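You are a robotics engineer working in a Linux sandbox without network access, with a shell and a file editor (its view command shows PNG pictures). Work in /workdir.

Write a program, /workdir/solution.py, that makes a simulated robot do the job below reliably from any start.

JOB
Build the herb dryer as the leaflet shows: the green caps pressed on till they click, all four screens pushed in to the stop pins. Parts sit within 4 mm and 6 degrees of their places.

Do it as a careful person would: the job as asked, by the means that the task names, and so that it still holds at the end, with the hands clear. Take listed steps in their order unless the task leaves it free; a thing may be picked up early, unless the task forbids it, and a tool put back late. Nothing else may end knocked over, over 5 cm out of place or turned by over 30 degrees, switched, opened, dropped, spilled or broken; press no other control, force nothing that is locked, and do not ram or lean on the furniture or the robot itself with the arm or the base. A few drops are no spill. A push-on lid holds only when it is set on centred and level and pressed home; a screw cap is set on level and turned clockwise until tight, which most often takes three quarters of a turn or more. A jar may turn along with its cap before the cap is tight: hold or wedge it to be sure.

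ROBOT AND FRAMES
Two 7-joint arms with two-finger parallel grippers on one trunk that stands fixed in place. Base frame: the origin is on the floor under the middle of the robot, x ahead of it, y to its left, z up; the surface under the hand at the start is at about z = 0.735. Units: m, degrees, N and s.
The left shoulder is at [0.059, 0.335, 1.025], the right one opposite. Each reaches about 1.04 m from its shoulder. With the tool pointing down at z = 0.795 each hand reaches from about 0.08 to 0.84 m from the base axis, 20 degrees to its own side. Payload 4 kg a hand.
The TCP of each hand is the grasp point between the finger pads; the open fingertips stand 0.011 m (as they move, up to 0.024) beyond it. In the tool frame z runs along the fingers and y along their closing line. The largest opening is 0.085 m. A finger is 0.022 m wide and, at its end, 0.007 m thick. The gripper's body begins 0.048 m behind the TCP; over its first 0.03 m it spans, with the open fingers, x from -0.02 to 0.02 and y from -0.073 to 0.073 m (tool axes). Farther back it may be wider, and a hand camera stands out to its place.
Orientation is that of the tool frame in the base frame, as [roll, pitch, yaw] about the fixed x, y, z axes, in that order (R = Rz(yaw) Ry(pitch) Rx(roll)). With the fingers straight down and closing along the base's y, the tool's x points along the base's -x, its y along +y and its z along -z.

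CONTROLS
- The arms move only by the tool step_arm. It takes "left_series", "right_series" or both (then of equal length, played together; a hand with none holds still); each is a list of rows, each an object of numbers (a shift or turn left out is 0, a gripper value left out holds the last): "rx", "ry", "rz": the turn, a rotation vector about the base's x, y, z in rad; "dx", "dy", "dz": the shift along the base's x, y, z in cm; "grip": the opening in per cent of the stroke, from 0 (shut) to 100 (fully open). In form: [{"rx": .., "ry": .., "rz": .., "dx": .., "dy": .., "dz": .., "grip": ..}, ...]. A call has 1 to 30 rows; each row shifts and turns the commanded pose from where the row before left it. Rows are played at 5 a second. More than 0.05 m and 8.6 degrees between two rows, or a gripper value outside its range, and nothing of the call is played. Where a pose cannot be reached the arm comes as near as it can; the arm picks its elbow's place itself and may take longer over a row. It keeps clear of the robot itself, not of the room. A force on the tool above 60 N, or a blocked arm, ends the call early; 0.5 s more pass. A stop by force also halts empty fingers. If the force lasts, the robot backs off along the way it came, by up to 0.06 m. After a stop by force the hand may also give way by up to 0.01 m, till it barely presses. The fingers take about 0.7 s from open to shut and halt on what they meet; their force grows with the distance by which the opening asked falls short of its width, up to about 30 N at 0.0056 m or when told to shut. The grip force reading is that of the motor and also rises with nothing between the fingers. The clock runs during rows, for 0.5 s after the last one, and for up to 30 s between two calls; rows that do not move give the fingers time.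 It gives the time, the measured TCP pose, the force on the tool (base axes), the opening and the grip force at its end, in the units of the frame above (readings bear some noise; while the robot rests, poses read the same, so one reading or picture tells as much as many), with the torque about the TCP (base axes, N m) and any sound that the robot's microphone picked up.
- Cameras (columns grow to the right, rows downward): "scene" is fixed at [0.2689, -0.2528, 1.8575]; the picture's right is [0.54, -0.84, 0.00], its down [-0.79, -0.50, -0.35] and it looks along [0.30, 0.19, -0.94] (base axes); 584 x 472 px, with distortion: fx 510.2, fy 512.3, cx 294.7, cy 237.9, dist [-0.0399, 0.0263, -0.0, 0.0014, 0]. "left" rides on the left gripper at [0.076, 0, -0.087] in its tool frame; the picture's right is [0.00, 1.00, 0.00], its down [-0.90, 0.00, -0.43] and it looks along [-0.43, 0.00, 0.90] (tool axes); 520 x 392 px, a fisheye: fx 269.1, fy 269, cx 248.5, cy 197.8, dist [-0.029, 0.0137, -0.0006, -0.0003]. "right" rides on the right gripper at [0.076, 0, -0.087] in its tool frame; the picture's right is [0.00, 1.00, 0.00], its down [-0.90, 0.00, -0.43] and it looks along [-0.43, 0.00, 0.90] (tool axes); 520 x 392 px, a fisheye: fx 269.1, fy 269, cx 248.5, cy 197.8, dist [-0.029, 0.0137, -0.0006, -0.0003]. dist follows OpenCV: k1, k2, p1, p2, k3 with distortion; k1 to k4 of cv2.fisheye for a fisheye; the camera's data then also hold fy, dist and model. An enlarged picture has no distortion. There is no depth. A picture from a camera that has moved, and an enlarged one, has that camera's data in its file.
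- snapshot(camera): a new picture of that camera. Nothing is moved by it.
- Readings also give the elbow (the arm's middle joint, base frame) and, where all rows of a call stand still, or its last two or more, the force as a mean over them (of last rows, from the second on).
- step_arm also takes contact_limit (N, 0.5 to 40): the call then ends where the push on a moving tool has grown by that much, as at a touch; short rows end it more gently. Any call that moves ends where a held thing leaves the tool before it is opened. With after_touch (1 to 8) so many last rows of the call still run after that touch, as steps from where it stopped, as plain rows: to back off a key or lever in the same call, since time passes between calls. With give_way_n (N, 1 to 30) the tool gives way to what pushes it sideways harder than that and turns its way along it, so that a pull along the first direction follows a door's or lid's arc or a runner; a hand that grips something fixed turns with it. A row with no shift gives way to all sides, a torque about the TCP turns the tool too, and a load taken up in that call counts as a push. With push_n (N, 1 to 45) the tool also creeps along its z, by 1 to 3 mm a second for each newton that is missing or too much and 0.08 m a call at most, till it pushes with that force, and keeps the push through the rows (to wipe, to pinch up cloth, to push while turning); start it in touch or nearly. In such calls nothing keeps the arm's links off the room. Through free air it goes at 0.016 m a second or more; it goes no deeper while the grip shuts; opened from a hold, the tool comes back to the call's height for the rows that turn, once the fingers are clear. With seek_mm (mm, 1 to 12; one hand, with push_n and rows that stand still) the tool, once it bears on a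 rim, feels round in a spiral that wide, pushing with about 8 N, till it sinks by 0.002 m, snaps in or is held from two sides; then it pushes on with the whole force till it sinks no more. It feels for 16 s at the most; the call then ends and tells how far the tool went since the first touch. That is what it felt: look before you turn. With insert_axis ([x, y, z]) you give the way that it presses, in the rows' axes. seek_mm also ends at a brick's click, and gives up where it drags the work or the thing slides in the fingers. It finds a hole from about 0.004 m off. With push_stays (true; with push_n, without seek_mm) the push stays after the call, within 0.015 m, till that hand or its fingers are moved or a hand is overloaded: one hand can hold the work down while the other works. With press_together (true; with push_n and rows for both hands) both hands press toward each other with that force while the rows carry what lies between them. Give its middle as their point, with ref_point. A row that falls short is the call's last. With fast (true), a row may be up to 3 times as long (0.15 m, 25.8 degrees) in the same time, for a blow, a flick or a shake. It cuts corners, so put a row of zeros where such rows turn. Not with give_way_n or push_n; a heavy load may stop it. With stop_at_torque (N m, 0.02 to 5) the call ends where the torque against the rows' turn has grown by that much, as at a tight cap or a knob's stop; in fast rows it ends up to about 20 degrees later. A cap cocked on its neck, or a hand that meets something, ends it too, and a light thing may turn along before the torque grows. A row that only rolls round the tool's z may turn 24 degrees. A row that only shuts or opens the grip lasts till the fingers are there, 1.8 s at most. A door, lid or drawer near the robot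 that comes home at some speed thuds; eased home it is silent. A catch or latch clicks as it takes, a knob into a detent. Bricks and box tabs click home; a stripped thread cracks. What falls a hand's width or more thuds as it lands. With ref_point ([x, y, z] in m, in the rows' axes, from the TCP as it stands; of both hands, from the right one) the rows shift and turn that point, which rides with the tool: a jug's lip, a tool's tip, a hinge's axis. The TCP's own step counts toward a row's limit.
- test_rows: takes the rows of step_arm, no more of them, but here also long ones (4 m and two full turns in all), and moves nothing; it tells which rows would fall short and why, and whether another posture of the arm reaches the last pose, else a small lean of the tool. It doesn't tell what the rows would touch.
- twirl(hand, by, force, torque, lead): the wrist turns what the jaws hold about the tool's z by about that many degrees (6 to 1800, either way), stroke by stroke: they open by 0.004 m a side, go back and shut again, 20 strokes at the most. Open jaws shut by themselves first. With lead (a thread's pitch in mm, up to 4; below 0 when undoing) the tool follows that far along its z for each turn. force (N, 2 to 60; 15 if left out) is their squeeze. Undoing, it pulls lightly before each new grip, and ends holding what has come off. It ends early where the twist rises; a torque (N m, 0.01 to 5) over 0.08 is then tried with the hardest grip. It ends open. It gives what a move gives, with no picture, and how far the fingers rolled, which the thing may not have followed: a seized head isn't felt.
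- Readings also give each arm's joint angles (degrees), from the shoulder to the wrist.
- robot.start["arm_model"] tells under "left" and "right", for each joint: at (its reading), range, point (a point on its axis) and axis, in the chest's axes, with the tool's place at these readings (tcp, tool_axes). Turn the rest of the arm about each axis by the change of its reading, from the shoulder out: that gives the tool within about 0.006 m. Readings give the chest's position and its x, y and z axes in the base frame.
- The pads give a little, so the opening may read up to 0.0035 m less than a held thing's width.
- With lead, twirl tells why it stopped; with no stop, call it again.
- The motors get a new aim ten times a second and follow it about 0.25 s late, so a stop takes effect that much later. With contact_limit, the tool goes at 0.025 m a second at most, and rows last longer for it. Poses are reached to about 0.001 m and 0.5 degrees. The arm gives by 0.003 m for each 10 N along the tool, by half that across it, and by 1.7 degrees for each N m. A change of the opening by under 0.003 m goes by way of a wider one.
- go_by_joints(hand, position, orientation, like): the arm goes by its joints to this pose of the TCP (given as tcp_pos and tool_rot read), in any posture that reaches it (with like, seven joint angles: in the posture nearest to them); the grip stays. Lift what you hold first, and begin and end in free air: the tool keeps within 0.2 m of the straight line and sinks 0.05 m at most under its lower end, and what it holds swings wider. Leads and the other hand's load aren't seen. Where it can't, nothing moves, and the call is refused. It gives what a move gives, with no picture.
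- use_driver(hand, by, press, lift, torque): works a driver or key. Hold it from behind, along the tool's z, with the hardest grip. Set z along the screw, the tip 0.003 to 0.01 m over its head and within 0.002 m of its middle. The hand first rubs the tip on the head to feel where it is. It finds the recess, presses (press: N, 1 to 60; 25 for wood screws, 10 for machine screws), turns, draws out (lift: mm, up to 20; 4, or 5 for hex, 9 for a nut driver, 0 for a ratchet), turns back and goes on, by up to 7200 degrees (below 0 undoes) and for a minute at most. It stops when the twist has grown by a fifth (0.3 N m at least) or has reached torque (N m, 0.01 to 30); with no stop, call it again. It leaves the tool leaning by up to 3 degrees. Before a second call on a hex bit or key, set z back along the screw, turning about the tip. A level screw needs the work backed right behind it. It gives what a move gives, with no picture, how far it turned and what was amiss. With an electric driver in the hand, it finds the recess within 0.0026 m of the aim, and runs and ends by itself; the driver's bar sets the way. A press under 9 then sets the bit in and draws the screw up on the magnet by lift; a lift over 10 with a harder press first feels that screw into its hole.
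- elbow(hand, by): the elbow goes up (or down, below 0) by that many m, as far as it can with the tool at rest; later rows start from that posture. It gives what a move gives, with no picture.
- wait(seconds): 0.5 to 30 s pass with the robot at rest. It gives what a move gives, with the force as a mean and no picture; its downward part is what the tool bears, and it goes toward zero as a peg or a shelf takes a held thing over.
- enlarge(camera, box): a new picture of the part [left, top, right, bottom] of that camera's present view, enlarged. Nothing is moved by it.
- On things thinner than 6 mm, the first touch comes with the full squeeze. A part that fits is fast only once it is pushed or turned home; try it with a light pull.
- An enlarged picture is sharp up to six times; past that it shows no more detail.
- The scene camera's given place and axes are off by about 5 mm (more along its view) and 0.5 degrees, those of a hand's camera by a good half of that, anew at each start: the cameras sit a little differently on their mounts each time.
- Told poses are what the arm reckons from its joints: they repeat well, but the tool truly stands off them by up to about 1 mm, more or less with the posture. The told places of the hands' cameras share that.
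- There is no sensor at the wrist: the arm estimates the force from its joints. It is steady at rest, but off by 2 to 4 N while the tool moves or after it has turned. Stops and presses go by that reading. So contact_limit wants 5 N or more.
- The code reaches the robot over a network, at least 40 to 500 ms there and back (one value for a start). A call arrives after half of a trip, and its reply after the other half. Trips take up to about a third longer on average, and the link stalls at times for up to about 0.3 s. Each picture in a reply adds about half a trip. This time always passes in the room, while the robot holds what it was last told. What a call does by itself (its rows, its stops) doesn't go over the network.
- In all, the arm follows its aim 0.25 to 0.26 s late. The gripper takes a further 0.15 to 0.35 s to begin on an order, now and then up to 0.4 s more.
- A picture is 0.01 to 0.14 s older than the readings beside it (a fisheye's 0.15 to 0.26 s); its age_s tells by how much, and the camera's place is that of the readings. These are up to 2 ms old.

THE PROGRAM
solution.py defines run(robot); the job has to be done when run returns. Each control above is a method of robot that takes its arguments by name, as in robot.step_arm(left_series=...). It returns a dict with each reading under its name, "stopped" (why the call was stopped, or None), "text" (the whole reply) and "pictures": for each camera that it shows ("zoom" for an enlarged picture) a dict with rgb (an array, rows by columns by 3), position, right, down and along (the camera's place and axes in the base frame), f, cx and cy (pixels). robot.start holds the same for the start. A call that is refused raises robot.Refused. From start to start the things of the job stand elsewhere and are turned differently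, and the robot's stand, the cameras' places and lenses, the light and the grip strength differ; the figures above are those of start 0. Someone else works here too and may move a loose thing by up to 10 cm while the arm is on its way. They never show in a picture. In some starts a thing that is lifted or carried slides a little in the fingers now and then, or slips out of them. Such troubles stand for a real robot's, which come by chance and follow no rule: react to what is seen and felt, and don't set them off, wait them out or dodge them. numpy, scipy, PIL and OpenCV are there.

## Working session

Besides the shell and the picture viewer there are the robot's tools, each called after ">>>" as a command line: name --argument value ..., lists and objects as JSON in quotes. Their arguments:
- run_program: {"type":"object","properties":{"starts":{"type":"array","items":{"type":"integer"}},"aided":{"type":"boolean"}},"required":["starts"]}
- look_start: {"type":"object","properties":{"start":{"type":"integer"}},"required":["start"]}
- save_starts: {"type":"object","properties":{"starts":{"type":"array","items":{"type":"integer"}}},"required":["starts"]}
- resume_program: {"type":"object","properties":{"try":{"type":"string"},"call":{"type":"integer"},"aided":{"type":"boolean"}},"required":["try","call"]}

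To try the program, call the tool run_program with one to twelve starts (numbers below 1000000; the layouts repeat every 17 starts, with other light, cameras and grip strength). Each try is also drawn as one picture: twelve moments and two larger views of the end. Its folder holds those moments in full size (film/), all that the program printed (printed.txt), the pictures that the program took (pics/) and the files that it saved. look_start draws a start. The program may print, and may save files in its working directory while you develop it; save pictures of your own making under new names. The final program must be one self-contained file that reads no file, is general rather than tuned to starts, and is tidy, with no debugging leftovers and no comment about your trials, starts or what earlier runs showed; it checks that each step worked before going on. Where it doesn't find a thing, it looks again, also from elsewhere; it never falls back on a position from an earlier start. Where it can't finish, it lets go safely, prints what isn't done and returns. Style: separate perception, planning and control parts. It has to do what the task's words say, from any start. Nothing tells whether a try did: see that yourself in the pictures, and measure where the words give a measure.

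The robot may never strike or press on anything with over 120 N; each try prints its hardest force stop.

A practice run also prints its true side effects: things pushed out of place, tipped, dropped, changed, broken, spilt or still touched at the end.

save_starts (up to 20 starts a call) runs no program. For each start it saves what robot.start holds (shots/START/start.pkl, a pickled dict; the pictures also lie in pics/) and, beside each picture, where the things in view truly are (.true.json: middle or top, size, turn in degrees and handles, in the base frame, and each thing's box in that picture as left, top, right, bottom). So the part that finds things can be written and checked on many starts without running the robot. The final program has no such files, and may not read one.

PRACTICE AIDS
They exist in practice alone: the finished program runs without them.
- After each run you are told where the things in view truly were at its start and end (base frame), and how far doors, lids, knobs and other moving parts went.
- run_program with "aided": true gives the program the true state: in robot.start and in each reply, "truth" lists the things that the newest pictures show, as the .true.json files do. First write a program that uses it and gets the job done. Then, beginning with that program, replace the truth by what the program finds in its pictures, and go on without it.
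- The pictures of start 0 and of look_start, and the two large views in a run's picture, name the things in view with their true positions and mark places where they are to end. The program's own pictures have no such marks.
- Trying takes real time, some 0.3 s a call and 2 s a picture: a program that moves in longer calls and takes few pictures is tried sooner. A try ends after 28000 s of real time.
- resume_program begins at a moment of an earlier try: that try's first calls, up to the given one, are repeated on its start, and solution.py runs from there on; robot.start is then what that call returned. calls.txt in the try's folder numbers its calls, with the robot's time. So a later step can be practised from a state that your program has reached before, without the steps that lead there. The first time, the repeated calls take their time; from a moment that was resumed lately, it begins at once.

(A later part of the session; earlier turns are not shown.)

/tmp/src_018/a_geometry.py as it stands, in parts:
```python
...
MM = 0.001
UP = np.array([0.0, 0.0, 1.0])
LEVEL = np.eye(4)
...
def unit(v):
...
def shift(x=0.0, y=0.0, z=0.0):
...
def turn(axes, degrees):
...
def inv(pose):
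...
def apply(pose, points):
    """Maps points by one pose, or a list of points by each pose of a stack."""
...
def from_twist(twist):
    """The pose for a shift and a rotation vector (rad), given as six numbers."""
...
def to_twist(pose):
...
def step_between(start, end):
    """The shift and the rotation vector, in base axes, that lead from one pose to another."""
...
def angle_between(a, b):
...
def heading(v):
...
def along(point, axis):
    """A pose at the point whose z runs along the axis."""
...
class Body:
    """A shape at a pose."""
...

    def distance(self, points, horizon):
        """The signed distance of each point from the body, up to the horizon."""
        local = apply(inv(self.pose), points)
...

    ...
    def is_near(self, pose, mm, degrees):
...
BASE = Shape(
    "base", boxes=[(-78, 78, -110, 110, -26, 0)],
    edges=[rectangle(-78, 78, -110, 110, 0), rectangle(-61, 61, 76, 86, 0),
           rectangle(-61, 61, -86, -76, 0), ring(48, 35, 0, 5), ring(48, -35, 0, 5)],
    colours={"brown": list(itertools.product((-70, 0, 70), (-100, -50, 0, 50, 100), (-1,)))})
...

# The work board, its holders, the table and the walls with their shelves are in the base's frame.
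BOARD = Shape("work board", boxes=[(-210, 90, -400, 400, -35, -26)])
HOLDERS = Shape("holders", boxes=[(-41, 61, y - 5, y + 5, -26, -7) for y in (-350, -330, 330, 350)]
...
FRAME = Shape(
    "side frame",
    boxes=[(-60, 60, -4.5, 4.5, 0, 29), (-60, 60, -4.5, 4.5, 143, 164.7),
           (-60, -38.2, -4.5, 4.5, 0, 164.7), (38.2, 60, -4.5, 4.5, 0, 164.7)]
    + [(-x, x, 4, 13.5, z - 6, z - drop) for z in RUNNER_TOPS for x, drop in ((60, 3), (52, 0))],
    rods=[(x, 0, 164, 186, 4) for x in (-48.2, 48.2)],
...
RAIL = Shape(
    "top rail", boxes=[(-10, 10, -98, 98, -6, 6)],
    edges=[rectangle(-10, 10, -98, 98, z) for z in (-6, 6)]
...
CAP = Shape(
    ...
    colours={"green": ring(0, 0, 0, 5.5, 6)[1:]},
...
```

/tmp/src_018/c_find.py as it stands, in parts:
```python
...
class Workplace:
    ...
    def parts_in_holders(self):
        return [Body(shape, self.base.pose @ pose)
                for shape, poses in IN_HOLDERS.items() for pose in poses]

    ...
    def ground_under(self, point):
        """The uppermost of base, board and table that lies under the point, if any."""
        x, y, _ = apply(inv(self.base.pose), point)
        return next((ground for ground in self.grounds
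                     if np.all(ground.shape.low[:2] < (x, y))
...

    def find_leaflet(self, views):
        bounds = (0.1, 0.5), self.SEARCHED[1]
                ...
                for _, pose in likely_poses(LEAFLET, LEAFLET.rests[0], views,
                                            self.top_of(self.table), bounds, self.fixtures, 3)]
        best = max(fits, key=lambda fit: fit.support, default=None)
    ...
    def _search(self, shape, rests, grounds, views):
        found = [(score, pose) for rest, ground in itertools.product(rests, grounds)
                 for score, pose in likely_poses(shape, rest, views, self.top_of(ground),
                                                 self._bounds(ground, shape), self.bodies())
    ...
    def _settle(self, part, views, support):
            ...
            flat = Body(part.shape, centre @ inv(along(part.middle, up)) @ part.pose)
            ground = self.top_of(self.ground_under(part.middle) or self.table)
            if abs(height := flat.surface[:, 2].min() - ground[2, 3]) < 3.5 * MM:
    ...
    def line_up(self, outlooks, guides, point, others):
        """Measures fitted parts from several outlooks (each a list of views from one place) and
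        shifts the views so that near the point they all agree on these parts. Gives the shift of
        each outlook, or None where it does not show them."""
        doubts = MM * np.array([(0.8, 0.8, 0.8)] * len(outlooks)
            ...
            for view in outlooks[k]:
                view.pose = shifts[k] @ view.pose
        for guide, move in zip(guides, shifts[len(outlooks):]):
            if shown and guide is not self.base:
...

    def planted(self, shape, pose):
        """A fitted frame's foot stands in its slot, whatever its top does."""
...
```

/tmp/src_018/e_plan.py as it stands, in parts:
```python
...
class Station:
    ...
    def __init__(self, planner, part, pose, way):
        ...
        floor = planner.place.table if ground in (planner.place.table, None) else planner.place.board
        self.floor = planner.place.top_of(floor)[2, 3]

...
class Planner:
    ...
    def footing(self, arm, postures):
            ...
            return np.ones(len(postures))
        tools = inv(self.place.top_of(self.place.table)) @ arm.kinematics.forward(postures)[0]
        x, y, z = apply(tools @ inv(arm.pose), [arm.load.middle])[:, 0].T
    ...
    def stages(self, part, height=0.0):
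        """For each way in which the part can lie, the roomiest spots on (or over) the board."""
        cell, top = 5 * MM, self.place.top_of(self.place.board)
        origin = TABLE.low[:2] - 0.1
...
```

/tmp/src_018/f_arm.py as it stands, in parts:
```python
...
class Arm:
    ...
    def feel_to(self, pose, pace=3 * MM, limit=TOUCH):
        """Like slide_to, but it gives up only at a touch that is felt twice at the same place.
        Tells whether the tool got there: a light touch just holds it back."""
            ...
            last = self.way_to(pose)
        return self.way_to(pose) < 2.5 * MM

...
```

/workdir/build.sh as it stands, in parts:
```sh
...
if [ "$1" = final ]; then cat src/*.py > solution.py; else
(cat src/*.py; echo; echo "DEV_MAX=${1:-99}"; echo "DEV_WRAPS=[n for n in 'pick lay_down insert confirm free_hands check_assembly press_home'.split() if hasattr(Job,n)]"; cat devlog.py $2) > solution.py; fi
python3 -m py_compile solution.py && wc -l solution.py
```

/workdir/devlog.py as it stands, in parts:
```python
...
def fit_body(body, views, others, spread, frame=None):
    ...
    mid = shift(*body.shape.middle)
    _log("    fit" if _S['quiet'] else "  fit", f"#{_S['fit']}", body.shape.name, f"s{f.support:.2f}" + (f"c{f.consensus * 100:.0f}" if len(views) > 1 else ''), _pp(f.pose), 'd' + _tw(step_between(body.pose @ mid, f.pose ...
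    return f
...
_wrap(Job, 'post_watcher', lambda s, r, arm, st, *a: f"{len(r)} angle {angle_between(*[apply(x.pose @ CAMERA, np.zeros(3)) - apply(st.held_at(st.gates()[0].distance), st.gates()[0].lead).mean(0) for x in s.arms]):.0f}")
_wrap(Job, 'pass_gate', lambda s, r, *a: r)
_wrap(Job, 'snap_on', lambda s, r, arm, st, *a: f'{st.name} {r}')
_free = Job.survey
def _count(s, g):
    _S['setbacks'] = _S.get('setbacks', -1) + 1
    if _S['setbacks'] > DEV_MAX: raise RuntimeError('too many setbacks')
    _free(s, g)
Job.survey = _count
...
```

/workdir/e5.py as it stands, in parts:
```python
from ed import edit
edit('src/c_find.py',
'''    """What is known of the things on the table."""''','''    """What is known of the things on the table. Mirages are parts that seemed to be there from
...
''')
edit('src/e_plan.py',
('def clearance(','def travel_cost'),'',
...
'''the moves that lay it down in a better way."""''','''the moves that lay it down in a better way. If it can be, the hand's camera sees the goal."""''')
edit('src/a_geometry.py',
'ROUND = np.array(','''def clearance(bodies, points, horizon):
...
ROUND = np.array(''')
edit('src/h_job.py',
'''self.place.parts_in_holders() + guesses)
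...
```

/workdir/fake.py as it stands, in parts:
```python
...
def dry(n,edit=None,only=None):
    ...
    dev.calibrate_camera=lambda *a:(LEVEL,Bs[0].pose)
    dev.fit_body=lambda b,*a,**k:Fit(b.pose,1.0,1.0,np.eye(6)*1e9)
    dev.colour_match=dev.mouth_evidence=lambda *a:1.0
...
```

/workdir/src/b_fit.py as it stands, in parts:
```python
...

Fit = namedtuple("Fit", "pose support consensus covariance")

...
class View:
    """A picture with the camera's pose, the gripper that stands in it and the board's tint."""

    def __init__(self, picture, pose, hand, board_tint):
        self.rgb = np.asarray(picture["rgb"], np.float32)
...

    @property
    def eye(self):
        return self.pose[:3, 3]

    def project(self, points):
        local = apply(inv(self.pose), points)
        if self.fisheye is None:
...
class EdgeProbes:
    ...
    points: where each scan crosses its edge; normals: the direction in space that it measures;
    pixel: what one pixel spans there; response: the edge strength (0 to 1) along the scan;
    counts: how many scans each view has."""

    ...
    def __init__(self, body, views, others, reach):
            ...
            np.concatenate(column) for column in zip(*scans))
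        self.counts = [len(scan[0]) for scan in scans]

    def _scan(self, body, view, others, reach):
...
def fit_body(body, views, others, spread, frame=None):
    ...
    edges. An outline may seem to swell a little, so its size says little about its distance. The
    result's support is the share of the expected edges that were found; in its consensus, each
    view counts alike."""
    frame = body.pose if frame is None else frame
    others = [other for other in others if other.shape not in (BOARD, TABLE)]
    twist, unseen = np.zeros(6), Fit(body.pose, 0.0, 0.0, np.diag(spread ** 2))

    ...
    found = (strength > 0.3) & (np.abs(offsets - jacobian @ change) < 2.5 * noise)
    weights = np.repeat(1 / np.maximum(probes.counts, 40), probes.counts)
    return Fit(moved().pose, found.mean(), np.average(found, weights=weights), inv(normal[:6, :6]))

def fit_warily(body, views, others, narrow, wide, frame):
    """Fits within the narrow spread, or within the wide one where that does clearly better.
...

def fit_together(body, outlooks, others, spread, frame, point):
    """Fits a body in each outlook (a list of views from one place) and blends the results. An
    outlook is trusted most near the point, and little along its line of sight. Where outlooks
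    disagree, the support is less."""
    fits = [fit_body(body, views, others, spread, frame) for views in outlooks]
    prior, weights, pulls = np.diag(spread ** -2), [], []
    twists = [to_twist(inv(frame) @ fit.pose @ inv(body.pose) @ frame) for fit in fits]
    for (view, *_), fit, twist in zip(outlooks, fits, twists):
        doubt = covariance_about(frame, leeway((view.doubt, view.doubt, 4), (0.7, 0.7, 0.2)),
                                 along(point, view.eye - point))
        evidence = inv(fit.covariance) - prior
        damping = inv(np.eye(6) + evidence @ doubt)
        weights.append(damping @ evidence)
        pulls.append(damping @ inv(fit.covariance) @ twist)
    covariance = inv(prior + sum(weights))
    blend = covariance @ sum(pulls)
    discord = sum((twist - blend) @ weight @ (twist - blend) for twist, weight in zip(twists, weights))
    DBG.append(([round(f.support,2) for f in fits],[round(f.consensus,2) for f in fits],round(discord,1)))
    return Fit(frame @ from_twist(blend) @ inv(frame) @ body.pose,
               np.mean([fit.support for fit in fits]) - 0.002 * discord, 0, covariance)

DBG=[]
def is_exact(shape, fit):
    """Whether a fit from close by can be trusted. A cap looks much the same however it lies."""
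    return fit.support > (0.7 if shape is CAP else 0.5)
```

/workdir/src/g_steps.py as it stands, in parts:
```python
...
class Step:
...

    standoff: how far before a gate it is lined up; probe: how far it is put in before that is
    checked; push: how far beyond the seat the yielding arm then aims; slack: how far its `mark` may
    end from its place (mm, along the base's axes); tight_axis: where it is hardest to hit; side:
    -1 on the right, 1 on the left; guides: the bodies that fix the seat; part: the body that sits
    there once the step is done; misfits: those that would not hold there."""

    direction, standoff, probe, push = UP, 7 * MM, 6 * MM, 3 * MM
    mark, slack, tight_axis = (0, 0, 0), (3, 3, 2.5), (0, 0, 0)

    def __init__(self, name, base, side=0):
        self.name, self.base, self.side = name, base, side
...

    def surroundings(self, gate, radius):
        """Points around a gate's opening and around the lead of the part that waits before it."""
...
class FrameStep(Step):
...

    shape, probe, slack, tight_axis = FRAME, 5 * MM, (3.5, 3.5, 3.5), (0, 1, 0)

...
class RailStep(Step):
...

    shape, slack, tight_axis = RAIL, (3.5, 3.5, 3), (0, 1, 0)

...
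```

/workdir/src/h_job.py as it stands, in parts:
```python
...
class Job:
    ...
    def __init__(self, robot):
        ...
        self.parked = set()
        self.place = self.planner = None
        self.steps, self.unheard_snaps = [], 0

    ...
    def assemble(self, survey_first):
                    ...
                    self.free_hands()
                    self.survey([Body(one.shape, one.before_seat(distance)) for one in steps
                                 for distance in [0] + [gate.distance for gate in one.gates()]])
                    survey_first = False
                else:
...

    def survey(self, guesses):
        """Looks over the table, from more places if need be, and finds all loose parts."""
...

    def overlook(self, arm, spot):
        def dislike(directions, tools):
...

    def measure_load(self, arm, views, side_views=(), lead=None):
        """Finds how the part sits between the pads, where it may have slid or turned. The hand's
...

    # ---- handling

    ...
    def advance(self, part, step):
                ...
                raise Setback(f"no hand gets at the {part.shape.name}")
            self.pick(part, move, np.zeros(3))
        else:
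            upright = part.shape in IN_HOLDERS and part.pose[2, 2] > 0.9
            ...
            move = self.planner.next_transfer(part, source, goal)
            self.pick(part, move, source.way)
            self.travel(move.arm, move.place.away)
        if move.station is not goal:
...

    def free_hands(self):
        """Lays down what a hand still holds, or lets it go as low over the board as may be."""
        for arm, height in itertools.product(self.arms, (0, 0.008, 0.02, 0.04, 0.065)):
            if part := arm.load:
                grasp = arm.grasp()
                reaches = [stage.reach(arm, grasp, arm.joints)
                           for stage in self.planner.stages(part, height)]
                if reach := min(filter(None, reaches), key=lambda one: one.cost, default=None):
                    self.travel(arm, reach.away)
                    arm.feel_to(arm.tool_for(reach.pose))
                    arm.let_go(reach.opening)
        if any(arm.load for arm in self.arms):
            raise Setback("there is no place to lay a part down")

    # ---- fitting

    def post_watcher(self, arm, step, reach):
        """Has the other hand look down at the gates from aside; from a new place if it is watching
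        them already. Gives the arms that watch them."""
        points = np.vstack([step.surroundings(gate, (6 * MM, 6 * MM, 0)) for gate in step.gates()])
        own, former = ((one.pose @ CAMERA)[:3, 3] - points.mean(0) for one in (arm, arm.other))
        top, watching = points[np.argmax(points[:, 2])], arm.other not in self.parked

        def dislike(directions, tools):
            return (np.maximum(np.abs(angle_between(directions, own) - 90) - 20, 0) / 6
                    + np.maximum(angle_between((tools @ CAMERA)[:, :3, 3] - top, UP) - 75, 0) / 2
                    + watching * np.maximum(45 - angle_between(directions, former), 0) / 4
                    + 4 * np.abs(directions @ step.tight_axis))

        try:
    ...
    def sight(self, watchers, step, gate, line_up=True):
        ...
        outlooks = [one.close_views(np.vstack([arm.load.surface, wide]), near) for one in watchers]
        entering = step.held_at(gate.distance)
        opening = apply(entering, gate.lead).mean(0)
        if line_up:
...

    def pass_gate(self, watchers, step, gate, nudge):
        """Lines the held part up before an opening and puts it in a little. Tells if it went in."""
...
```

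```bash
cd /workdir; python3 - <<'E'
from ed import edit
edit('src/b_fit.py',
'"pose support consensus covariance"','"pose support covariance"',
'''    """A picture with the camera's pose, the gripper that stands in it and the board's tint."""
''','''    """A picture with the camera's pose, the gripper that stands in it and the board's tint.
    `doubt` is how far (mm) the things in it may seem off their places."""
''',
'''    pixel: what one pixel spans there; response: the edge strength (0 to 1) along the scan;
    counts: how many scans each view has."""''','''    pixel: what one pixel spans there; response: the edge strength (0 to 1) along the scan."""''',
'''        self.counts = [len(scan[0]) for scan in scans]
''','',
'''    result's support is the share of the expected edges that were found; in its consensus, each
    view counts alike."""''','''    result's support is the share of the expected edges that were found."""''',
'Fit(body.pose, 0.0, 0.0, np.diag','Fit(body.pose, 0.0, np.diag',
('    weights = np.repeat(1 / np.maximum(probes.counts','def fit_warily'),'''    return Fit(moved().pose, found.mean(), inv(normal[:6, :6]))


''',
('def fit_together(','def is_exact'),
'''def fit_together(body, outlooks, others, spread, frame, point):
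    """Fits a body in each outlook (a list of views from one place) and blends the results. An
    outlook is trusted most near the point, and little along its line of sight. Where outlooks
    disagree, the support is less; one that cannot see the body counts as undecided."""
    fits = [fit_body(body, views, others, spread, frame) for views in outlooks]
    twists = np.array([to_twist(inv(frame) @ fit.pose @ inv(body.pose) @ frame) for fit in fits])
    prior, weights, pulls = np.diag(spread ** -2), [], []
    for (view, *_), fit, twist in zip(outlooks, fits, twists):
        doubt = covariance_about(frame, leeway((view.doubt, view.doubt, 3), (0.5, 0.5, 0.2)),
                                 along(point, view.eye - point))
        evidence = inv(fit.covariance) - prior
        damping = inv(np.eye(6) + evidence @ doubt)
        weights.append(damping @ evidence)
        pulls.append(damping @ inv(fit.covariance) @ twist)
    covariance = inv(prior + sum(weights))
    blend = covariance @ sum(pulls)
    discord = sum(misfit @ weight @ misfit for misfit, weight in zip(twists - blend, weights))
    return Fit(frame @ from_twist(blend) @ inv(frame) @ body.pose,
               np.mean([fit.support or 0.5 for fit in fits]) - 0.002 * discord, covariance)


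def fit_held(part, tool, hold, outlooks, others, point):
    """Finds how a part sits between the pads: still as it was gripped, unless the outlooks clearly
    show that it has slid or turned."""
    def fit_from(pose):
        return fit_together(Body(part.shape, pose), outlooks, others,
                            leeway((1.5, 1, 1.5), (0.8, 1.2, 0.8)), tool, point)

    gripped = Body(part.shape, tool @ hold)
    steady = fit_from(gripped.pose)
    if steady.support > 0.91:
        return steady
    starts = [fit_body(gripped, views, others, leeway((5, 1, 5), (1, 8, 1)), tool).pose
              for views in outlooks + [sum(outlooks, [])] * (len(outlooks) > 1)]
    if not part.is_near(gripped.pose, 4, 3):
        starts.append(part.pose)
    slid = max(map(fit_from, starts), key=lambda fit: fit.support)
    return slid if slid.support > steady.support + 0.1 / len(outlooks) else steady


''')
edit('src/c_find.py',
'''        return [Body(shape, self.base.pose @ pose)
''','''        return [Body(shape, self.board.pose @ pose)
''',
('        x, y, _ = apply(inv(self.base.pose), point)\n        return next','    def find_leaflet'),
'''        for ground in self.grounds:
            at = apply(inv(ground.pose), point)
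            if np.all((at > ground.shape.low)[:2] & (at < ground.shape.high)[:2]):
                return ground
        return None

    def find_dryer(self, views):
        """Follows the base, and all that is fitted to it, if it has been shifted."""
        dryer, top = [self.base, *self.fitted], self.board.top

        def fit_at(pose):
            carried = [Body(part.shape, pose @ inv(self.base.pose) @ part.pose) for part in dryer]
            return fit_body(carried[0], views, carried[1:], leeway((3, 3, 0.05), (0.05, 0.05, 2)))

        fit = fit_at(self.base.pose)
        if fit.support < 0.75:
            found = likely_poses(BASE, LEVEL, views, top, ((-0.22, 0.22), (-0.25, 0.25)), [], 4)
            fit = max([fit] + [fit_at(pose @ turn("z", 180 * (pose[0, 0] < 0))) for _, pose in found],
                      key=lambda fit: fit.support)
        if fit.support > 0.55 and not self.base.is_near(fit.pose, 3, 1):
            x, y, _ = fit.pose[:3, 3]
            pose = shift(x, y, self.base.pose[2, 3]) @ turn("z", heading(fit.pose[:, 0]))
            move = pose @ inv(self.base.pose)
            for body in dryer:
                body.pose = move @ body.pose

''',
'self.top_of(self.table), bounds','self.table.top, bounds',
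'views, self.top_of(ground),','views, ground.top,',
'ground = self.top_of(self.ground_under(part.middle) or self.table)','ground = (self.ground_under(part.middle) or self.table).top',
'''                view.pose = shifts[k] @ view.pose
''','''                view.pose, view.doubt = shifts[k] @ view.pose, 0.3
''',
'''        """Measures fitted parts from several outlooks (each a list of views from one place) and
        shifts the views so that near the point they all agree on these parts. Gives the shift of
        each outlook, or None where it does not show them."""''',
'''        """Measures fitted parts from several outlooks and shifts the views so that near the point
        they all agree on these parts. Gives each outlook's shift, or None where it shows none."""''',
'''    def planted(self''','''    def has_given_way(self, guide, direction, views, others):
        """Whether a fitted part has been pushed off along the direction."""
        fit, moved = fit_warily(guide, views, others + self.bodies(guide), leeway(1, 0.2),
                                leeway((1, 1, 14), 0.4), along(guide.middle, direction))
        return moved and abs(step_between(guide.pose, fit.pose)[:3] @ direction) > 5 * MM

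    def planted(self''')
edit('src/a_geometry.py','''    def distance(self, points, horizon):
''','''    @property
    def top(self):
        return self.pose @ shift(z=self.shape.high[2])

    def distance(self, points, horizon):
''',
"# The work board, its holders, the table and the walls with their shelves are in the base's frame.\n",
"# The work board, its holders, the table and the walls with their shelves are given in the frame\n# that the base has at the start.\n")
edit('src/e_plan.py','planner.place.top_of(floor)[2, 3]','floor.top[2, 3]',
'inv(self.place.top_of(self.place.table))','inv(self.place.table.top)',
'self.place.top_of(self.place.board)','self.place.board.top')
edit('src/f_arm.py',
('        """Like slide_to, but it gives up only','        return self.way_to(pose) < 2.5'),
'''        """Like slide_to, but it gives up only at the second touch, since one may be just noise.
        Tells whether the tool got there: a light touch only holds it back."""
        if not self.slide_to(pose, limit, pace):
            self.slide_to(pose, limit, pace)
''')
edit('src/g_steps.py',
('    standoff: how far before a gate','    def __init__(self, name, base, side=0)'),
'''    standoff: how far before a gate it is lined up; probe: how far it is put in before that is
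    checked; push: how far beyond the seat the yielding arm then aims; slack: how far its `mark` may
    end from its place (mm, along the base's axes); side: -1 on the right, 1 on the left; guides:
    the bodies that fix the seat; part: the body that sits there once the step is done; misfits:
    those that would not hold there."""

    direction, standoff, probe, push = UP, 7 * MM, 6 * MM, 3 * MM
    mark, slack = (0, 0, 0), (3, 3, 2.5)

''',
'shape, probe, slack, tight_axis = FRAME, 5 * MM, (3.5, 3.5, 3.5), (0, 1, 0)','shape, probe, slack = FRAME, 5 * MM, (3.5, 3.5, 3.5)',
'shape, slack, tight_axis = RAIL, (3.5, 3.5, 3), (0, 1, 0)','shape, slack = RAIL, (3.5, 3.5, 3)',
'''    def surroundings(self''','''    def stages_of_entry(self):
        """A part of this kind at each gate and in the seat."""
        return [Body(self.shape, self.before_seat(distance))
                for distance in [0] + [gate.distance for gate in self.gates()]]

    def surroundings(self''')
edit('src/h_job.py',
'''                    self.survey([Body(one.shape, one.before_seat(distance)) for one in steps
                                 for distance in [0] + [gate.distance for gate in one.gates()]])
''','''                    self.survey(steps)
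''',
('    def survey(self, guesses)','    def overlook'),
'''    def survey(self, steps):
        """Looks over the table, from more places if need be, and finds the dryer and all loose
        parts, also those that the steps may have left in it."""
        views = []
        for lookouts in (self.LOOKOUTS, self.FURTHER_LOOKOUTS):
            spots = apply(self.place.board.top, np.c_[lookouts, [0] * len(lookouts)])
            for spot in sorted(spots, key=lambda spot: self.arm_for(spot) in self.parked):
                views.append(self.overlook(self.arm_for(spot), spot))
            if not self.place.leaflet:
                self.place.find_leaflet(views)
            self.place.find_dryer(views)
            guesses = sum((step.stages_of_entry() for step in steps), self.place.parts_in_holders())
            self.place.find_loose_parts(views, guesses, thorough=lookouts is self.FURTHER_LOOKOUTS)
            if self.place.leaflet and not self.place.missing():
                return

''',
('    def measure_load(','    # ---- handling'),
'''    def measure_load(self, arm, outlooks=None, point=None):
        """Finds how the part sits in the hand; by the hand's own camera if no outlooks are given."""
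        part = arm.load
        if outlooks is None:
            outlooks, point = [arm.close_views(part.surface)], arm.pose[:3, 3]
        fit = fit_held(part, arm.trim @ arm.pose, arm.hold, outlooks,
                       [arm.body, *self.place.bodies(part)], point)
        if not (fit.support > 0.5 if len(outlooks) > 1 else is_exact(part.shape, fit)):
            raise Setback(f"the {part.shape.name} does not sit in the fingers as it should")
        part.pose = fit.pose

''',
'''            self.pick(part, move, np.zeros(3))
''','''            self.origin = None
            self.pick(part, move, np.zeros(3))
''',
'''            self.pick(part, move, source.way)
''','''            self.origin = source
            self.pick(part, move, source.way)
''',
'        self.place = self.planner = None\n','        self.place = self.planner = self.origin = None\n',
('    def free_hands(self)','    # ---- fitting'),
'''    def free_hands(self):
        for arm in self.arms:
            if arm.load and not any(self.set_down(arm, *option) for option in self.refuges(arm.load)):
                raise Setback("there is no place to lay a part down")

    def refuges(self, part):
        """Where a part that is in the way can go, and how far short of that it may touch down: back
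        where it came from, or else as low over the board as may be."""
        origins = [self.origin] if self.origin else []
        yield origins, 12 * MM
        for height in (0, 0.008, 0.02, 0.04, 0.065):
            yield self.planner.stages(part, height), np.inf
        yield origins, np.inf

    def set_down(self, arm, stations, shortfall):
        """Leaves the load at the handiest of the stations. Tells whether it could."""
        grasp = arm.grasp()
        reaches = filter(None, (station.reach(arm, grasp, arm.joints) for station in stations))
        if reach := min(reaches, key=lambda reach: reach.cost, default=None):
            self.travel(arm, reach.away)
            above, down = arm.pose, arm.tool_for(reach.pose)
            arm.feel_to(shift(z=above[2, 3] - down[2, 3]) @ down)
            if arm.feel_to(down) or arm.way_to(down) < shortfall:
                arm.let_go(reach.opening)
            else:
                arm.slide_to(above)
        return not arm.load

''',
'''        top, watching = points[np.argmax(points[:, 2])], arm.other not in self.parked
''','''        top, watching = points[np.argmax(points[:, 2])], arm.other not in self.parked
        blind = unit(own - own @ step.direction * step.direction) * (step.shape is not CAP)
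''',
'4 * np.abs(directions @ step.tight_axis))','8 * (directions @ blind) ** 2)',
'''        """Has the other hand look down at the gates from aside; from a new place if it is watching
        them already. Gives the arms that watch them."""''',
'''        """Has the other hand look down at the gates from aside, across the direction in which the
        holding hand's camera is blind to long edges; from a new place if it is watching them
        already. Gives the arms that watch them."""''',
('        entering = step.held_at(gate.distance)\n        opening','    def pass_gate'),
'''        opening = apply(step.held_at(gate.distance), gate.lead).mean(0)
        if line_up:
            trims = self.place.line_up(outlooks, gate.guides, opening, [arm.body])
            for one, trim in zip(watchers, trims):
                one.trim = LEVEL if trim is None else trim
        elif step.shape is SCREEN and any(
                self.place.has_given_way(guide, step.direction, sum(outlooks, []), [arm.body])
                for guide in gate.guides):
            raise Setback("the screen pushes the dryer along")
        self.measure_load(arm, outlooks, opening)

''')
edit('devlog.py',''' + (f"c{f.consensus * 100:.0f}" if len(views) > 1 else '')''','',
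"_wrap(Job, 'pass_gate', lambda s, r, *a: r)\n","_wrap(Job, 'pass_gate', lambda s, r, *a: r)\n_wrap(Job, 'measure_load', lambda s, r, arm, *a: 'mid' + _r(arm.load.middle * 1000) + f' tilt{angle_between(arm.load.pose[:3, 2], UP):.1f} slid' + _tw(to_twist(inv(arm.trim @ arm.pose) @ arm.load.pose @ inv(arm.hold))) + f\" s{_S['held']:.2f}\", True)\n_fit_held = fit_held\ndef fit_held(*a): f = _fit_held(*a); _S['held'] = f.support; return f\n_wrap(Workplace, 'has_given_way', lambda s, r, *a: r, True)\n_wrap(Workplace, 'find_dryer', lambda s, r, *a: _pp(s.base.pose), True)\n")
edit('fake.py','Fit(b.pose,1.0,1.0,np.eye(6)*1e9)','Fit(b.pose,1.0,np.diag(a[2]**2))')
E
grep -n "top_of" src/* *.py | grep -v solution.py | cut -c1-80; grep -c "LINE_UP -> None None" runs/01[68]_*/log.txt | grep -v ":0"; grep -h "LINE_UP -> None$" runs/01[68]_*/log.txt | wc -l
cat > t37.py <<'E'
from rep import *
import dev,os
for run in ['018_start29','018_start19','018_start38','018_start25']:
    F=fits(run);calls=sorted({r['call'] for r in F.values() if len(r['views'])>=4 and r['views'][0][1]['model']=='fisheye'})
    for k in calls:
        i=next(i for i,r in F.items() if r['call']==k and r['shape']!='leaflet')
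        try: r,b,V,O=case(run,i)
        except KeyError: continue
        w=Workplace([o for o in O if o.shape is BASE][0].pose);w.fitted=[o for o in O if o.shape in KIT];S=[]
        def fb(*a): x=fit_body(*a);S.append(f'{x.support:.2f}@{x.pose[0,3]*1000:.1f},{x.pose[1,3]*1000:.1f},{heading(x.pose[:,0]):.1f}');return x
        dev.fit_body=fb;p=w.base.pose;w.find_dryer(V);print(run,k,len(V),len(w.fitted),(p[:2,3]*1000).round(1),(w.base.pose[:2,3]*1000).round(1),*S)
E
python3 t37.py
```

```text
e5.py:21:                 for score, pose in likely_poses(shape, rest, views, se
t22.py:5:G=np.stack(np.meshgrid(np.arange(-.245,.3,.01),np.arange(-.565,.6,.01),
t22.py:9:    for spot in apply(w.top_of(w.board),np.c_[L,[0]*len(L)]):
t24.py:20:        part.pose=w.top_of(w.board)@shift(x,y)@turn('z',yaw)@shape.lyi
t29.py:10:    g=np.array([(x,y,0) for x in np.arange(-.23,.3,.02) for y in np.ar
runs/018_start29/log.txt:18
0
018_start29 54 4 0 [571.5  16.1] [571.5  16.1] 0.80@570.9,15.3,-0.0
018_start29 730 4 10 [571.5  16.1] [571.5  16.1] 0.40@586.2,15.7,-0.1
018_start29 778 4 10 [571.5  16.1] [571.5  16.1] 0.37@584.6,15.9,0.3
018_start29 826 4 10 [571.5  16.1] [571.5  16.1] 0.29@573.1,15.4,0.4
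018_start29 925 4 10 [571.5  16.1] [571.5  16.1] 0.23@572.7,17.3,-1.2
018_start29 1022 4 10 [571.5  16.1] [571.5  16.1] 0.28@583.5,15.9,0.6
018_start19 55 4 0 [671.6  16.1] [671.6  16.1] 0.91@670.2,14.6,-0.0
018_start19 872 4 9 [671.6  16.1] [671.6  16.1] 0.69@671.2,14.9,-0.1 0.69@671.2,14.9,-0.1 0.53@671.1,39.2,0.0 0.58@671.2,-0.5,-0.0 0.40@671.2,41.8,-0.0
018_start19 897 4 9 [671.6  16.1] [671.6  16.1] 0.72@671.3,14.9,-0.1 0.68@671.3,14.7,-0.1 0.52@671.2,39.0,0.0 0.38@671.3,41.4,-0.0 0.52@671.4,-0.4,-0.1
018_start19 922 4 9 [671.6  16.1] [671.6  16.1] 0.71@671.3,14.9,-0.2 0.71@671.3,14.9,-0.2 0.52@671.4,39.1,-0.1 0.39@671.4,41.9,-0.2 0.52@671.4,-0.5,-0.2
018_start19 947 4 9 [671.6  16.1] [671.6  16.1] 0.73@671.3,15.1,-0.1 0.70@671.3,15.0,-0.1 0.47@671.3,38.4,-0.0 0.54@671.4,-0.6,-0.1 0.37@671.3,41.8,0.0
018_start19 984 4 9 [671.6  16.1] [671.6  16.1] 0.72@671.2,15.0,-0.1 0.68@671.2,14.8,-0.1 0.47@671.3,38.8,-0.1 0.53@671.3,-0.7,-0.1 0.38@671.3,41.5,-0.1
018_start38 54 4 0 [620.8 -84.6] [620.8 -84.6] 0.94@620.4,-85.2,-0.0
018_start38 74 9 0 [620.8 -84.6] [620.8 -84.6] 0.90@620.4,-85.0,-0.0
018_start38 364 4 4 [620.8 -84.6] [620.8 -84.6] 0.75@619.9,-85.7,-0.0 0.72@620.0,-85.8,-0.0 0.50@620.1,-60.7,-0.2 0.47@620.0,-47.9,-0.2 0.44@619.7,-99.7,-0.4
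018_start38 383 9 4 [620.8 -84.6] [620.8 -84.6] 0.69@620.5,-85.1,0.0 0.69@620.5,-85.1,0.0 0.48@620.4,-60.1,0.1 0.33@646.8,-84.8,0.6 0.44@620.7,-52.0,0.0
018_start38 578 4 7 [620.8 -84.6] [620.8 -84.6] 0.74@619.8,-84.1,0.2 0.74@619.8,-84.0,0.2 0.58@619.7,-59.5,0.4 0.50@619.6,-45.2,0.6 0.41@620.0,-120.2,0.2
018_start38 598 9 7 [620.8 -84.6] [620.8 -84.6] 0.67@620.4,-85.4,-0.1 0.67@620.4,-85.4,-0.1 0.44@620.1,-59.9,0.1 0.42@620.0,-43.4,0.2 0.52@620.4,-95.7,0.1
018_start38 613 4 7 [620.8 -84.6] [620.8 -84.6] 0.73@619.7,-85.4,-0.1 0.73@619.7,-85.4,-0.1 0.55@619.8,-60.5,-0.3 0.49@619.8,-47.6,-0.3 0.45@619.3,-99.4,-0.7
018_start38 633 9 7 [620.8 -84.6] [620.8 -84.6] 0.69@620.4,-85.6,-0.1 0.69@620.4,-85.7,-0.1 0.51@620.3,-60.7,-0.1 0.44@620.8,-53.5,0.2 0.42@620.5,-119.1,0.0
018_start38 648 4 7 [620.8 -84.6] [620.8 -84.6] 0.74@620.0,-85.3,0.0 0.74@620.0,-85.3,0.0 0.52@620.0,-60.3,0.0 0.47@620.0,-47.5,0.1 0.46@619.9,-98.9,-0.1
018_start38 668 9 7 [620.8 -84.6] [620.8 -84.6] 0.70@620.5,-85.6,-0.0 0.70@620.5,-85.6,-0.0 0.52@620.5,-60.9,-0.0 0.52@620.6,-96.6,0.0 0.47@620.8,-53.5,0.2
018_start38 683 4 7 [620.8 -84.6] [620.8 -84.6] 0.75@620.1,-85.3,-0.1 0.75@620.1,-85.3,-0.1 0.57@620.2,-60.5,-0.2 0.52@620.2,-47.4,0.1 0.46@619.8,-99.1,-0.7
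018_start38 703 9 7 [620.8 -84.6] [620.8 -84.6] 0.70@620.4,-85.6,-0.1 0.70@620.4,-85.6,-0.1 0.53@620.4,-60.2,-0.1 0.47@620.7,-52.9,-0.1 0.51@620.4,-96.9,-0.2
018_start25 49 4 0 [ 520.9 -134.5] [ 520.9 -134.5] 0.85@521.1,-134.8,-0.1
018_start25 593 4 8 [ 520.9 -134.5] [ 520.9 -134.5] 0.74@520.8,-135.0,-0.3 0.77@520.7,-134.9,-0.3 0.46@520.6,-111.3,-0.7 0.42@519.7,-159.8,-0.1 0.47@520.6,-97.8,-0.5
018_start25 615 4 8 [ 520.9 -134.5] [ 520.9 -134.5] 0.72@520.7,-135.1,-0.2 0.79@520.7,-135.0,-0.2 0.50@520.6,-111.3,-0.5 0.38@520.4,-159.2,-0.1 0.47@520.7,-98.4,-0.1
018_start25 647 4 8 [ 520.9 -134.5] [ 520.9 -134.5] 0.69@521.0,-135.1,-0.2 0.68@521.0,-135.1,-0.2 0.49@520.8,-111.8,-0.8 0.46@521.0,-98.1,-0.3 0.42@520.3,-162.6,-0.8
```

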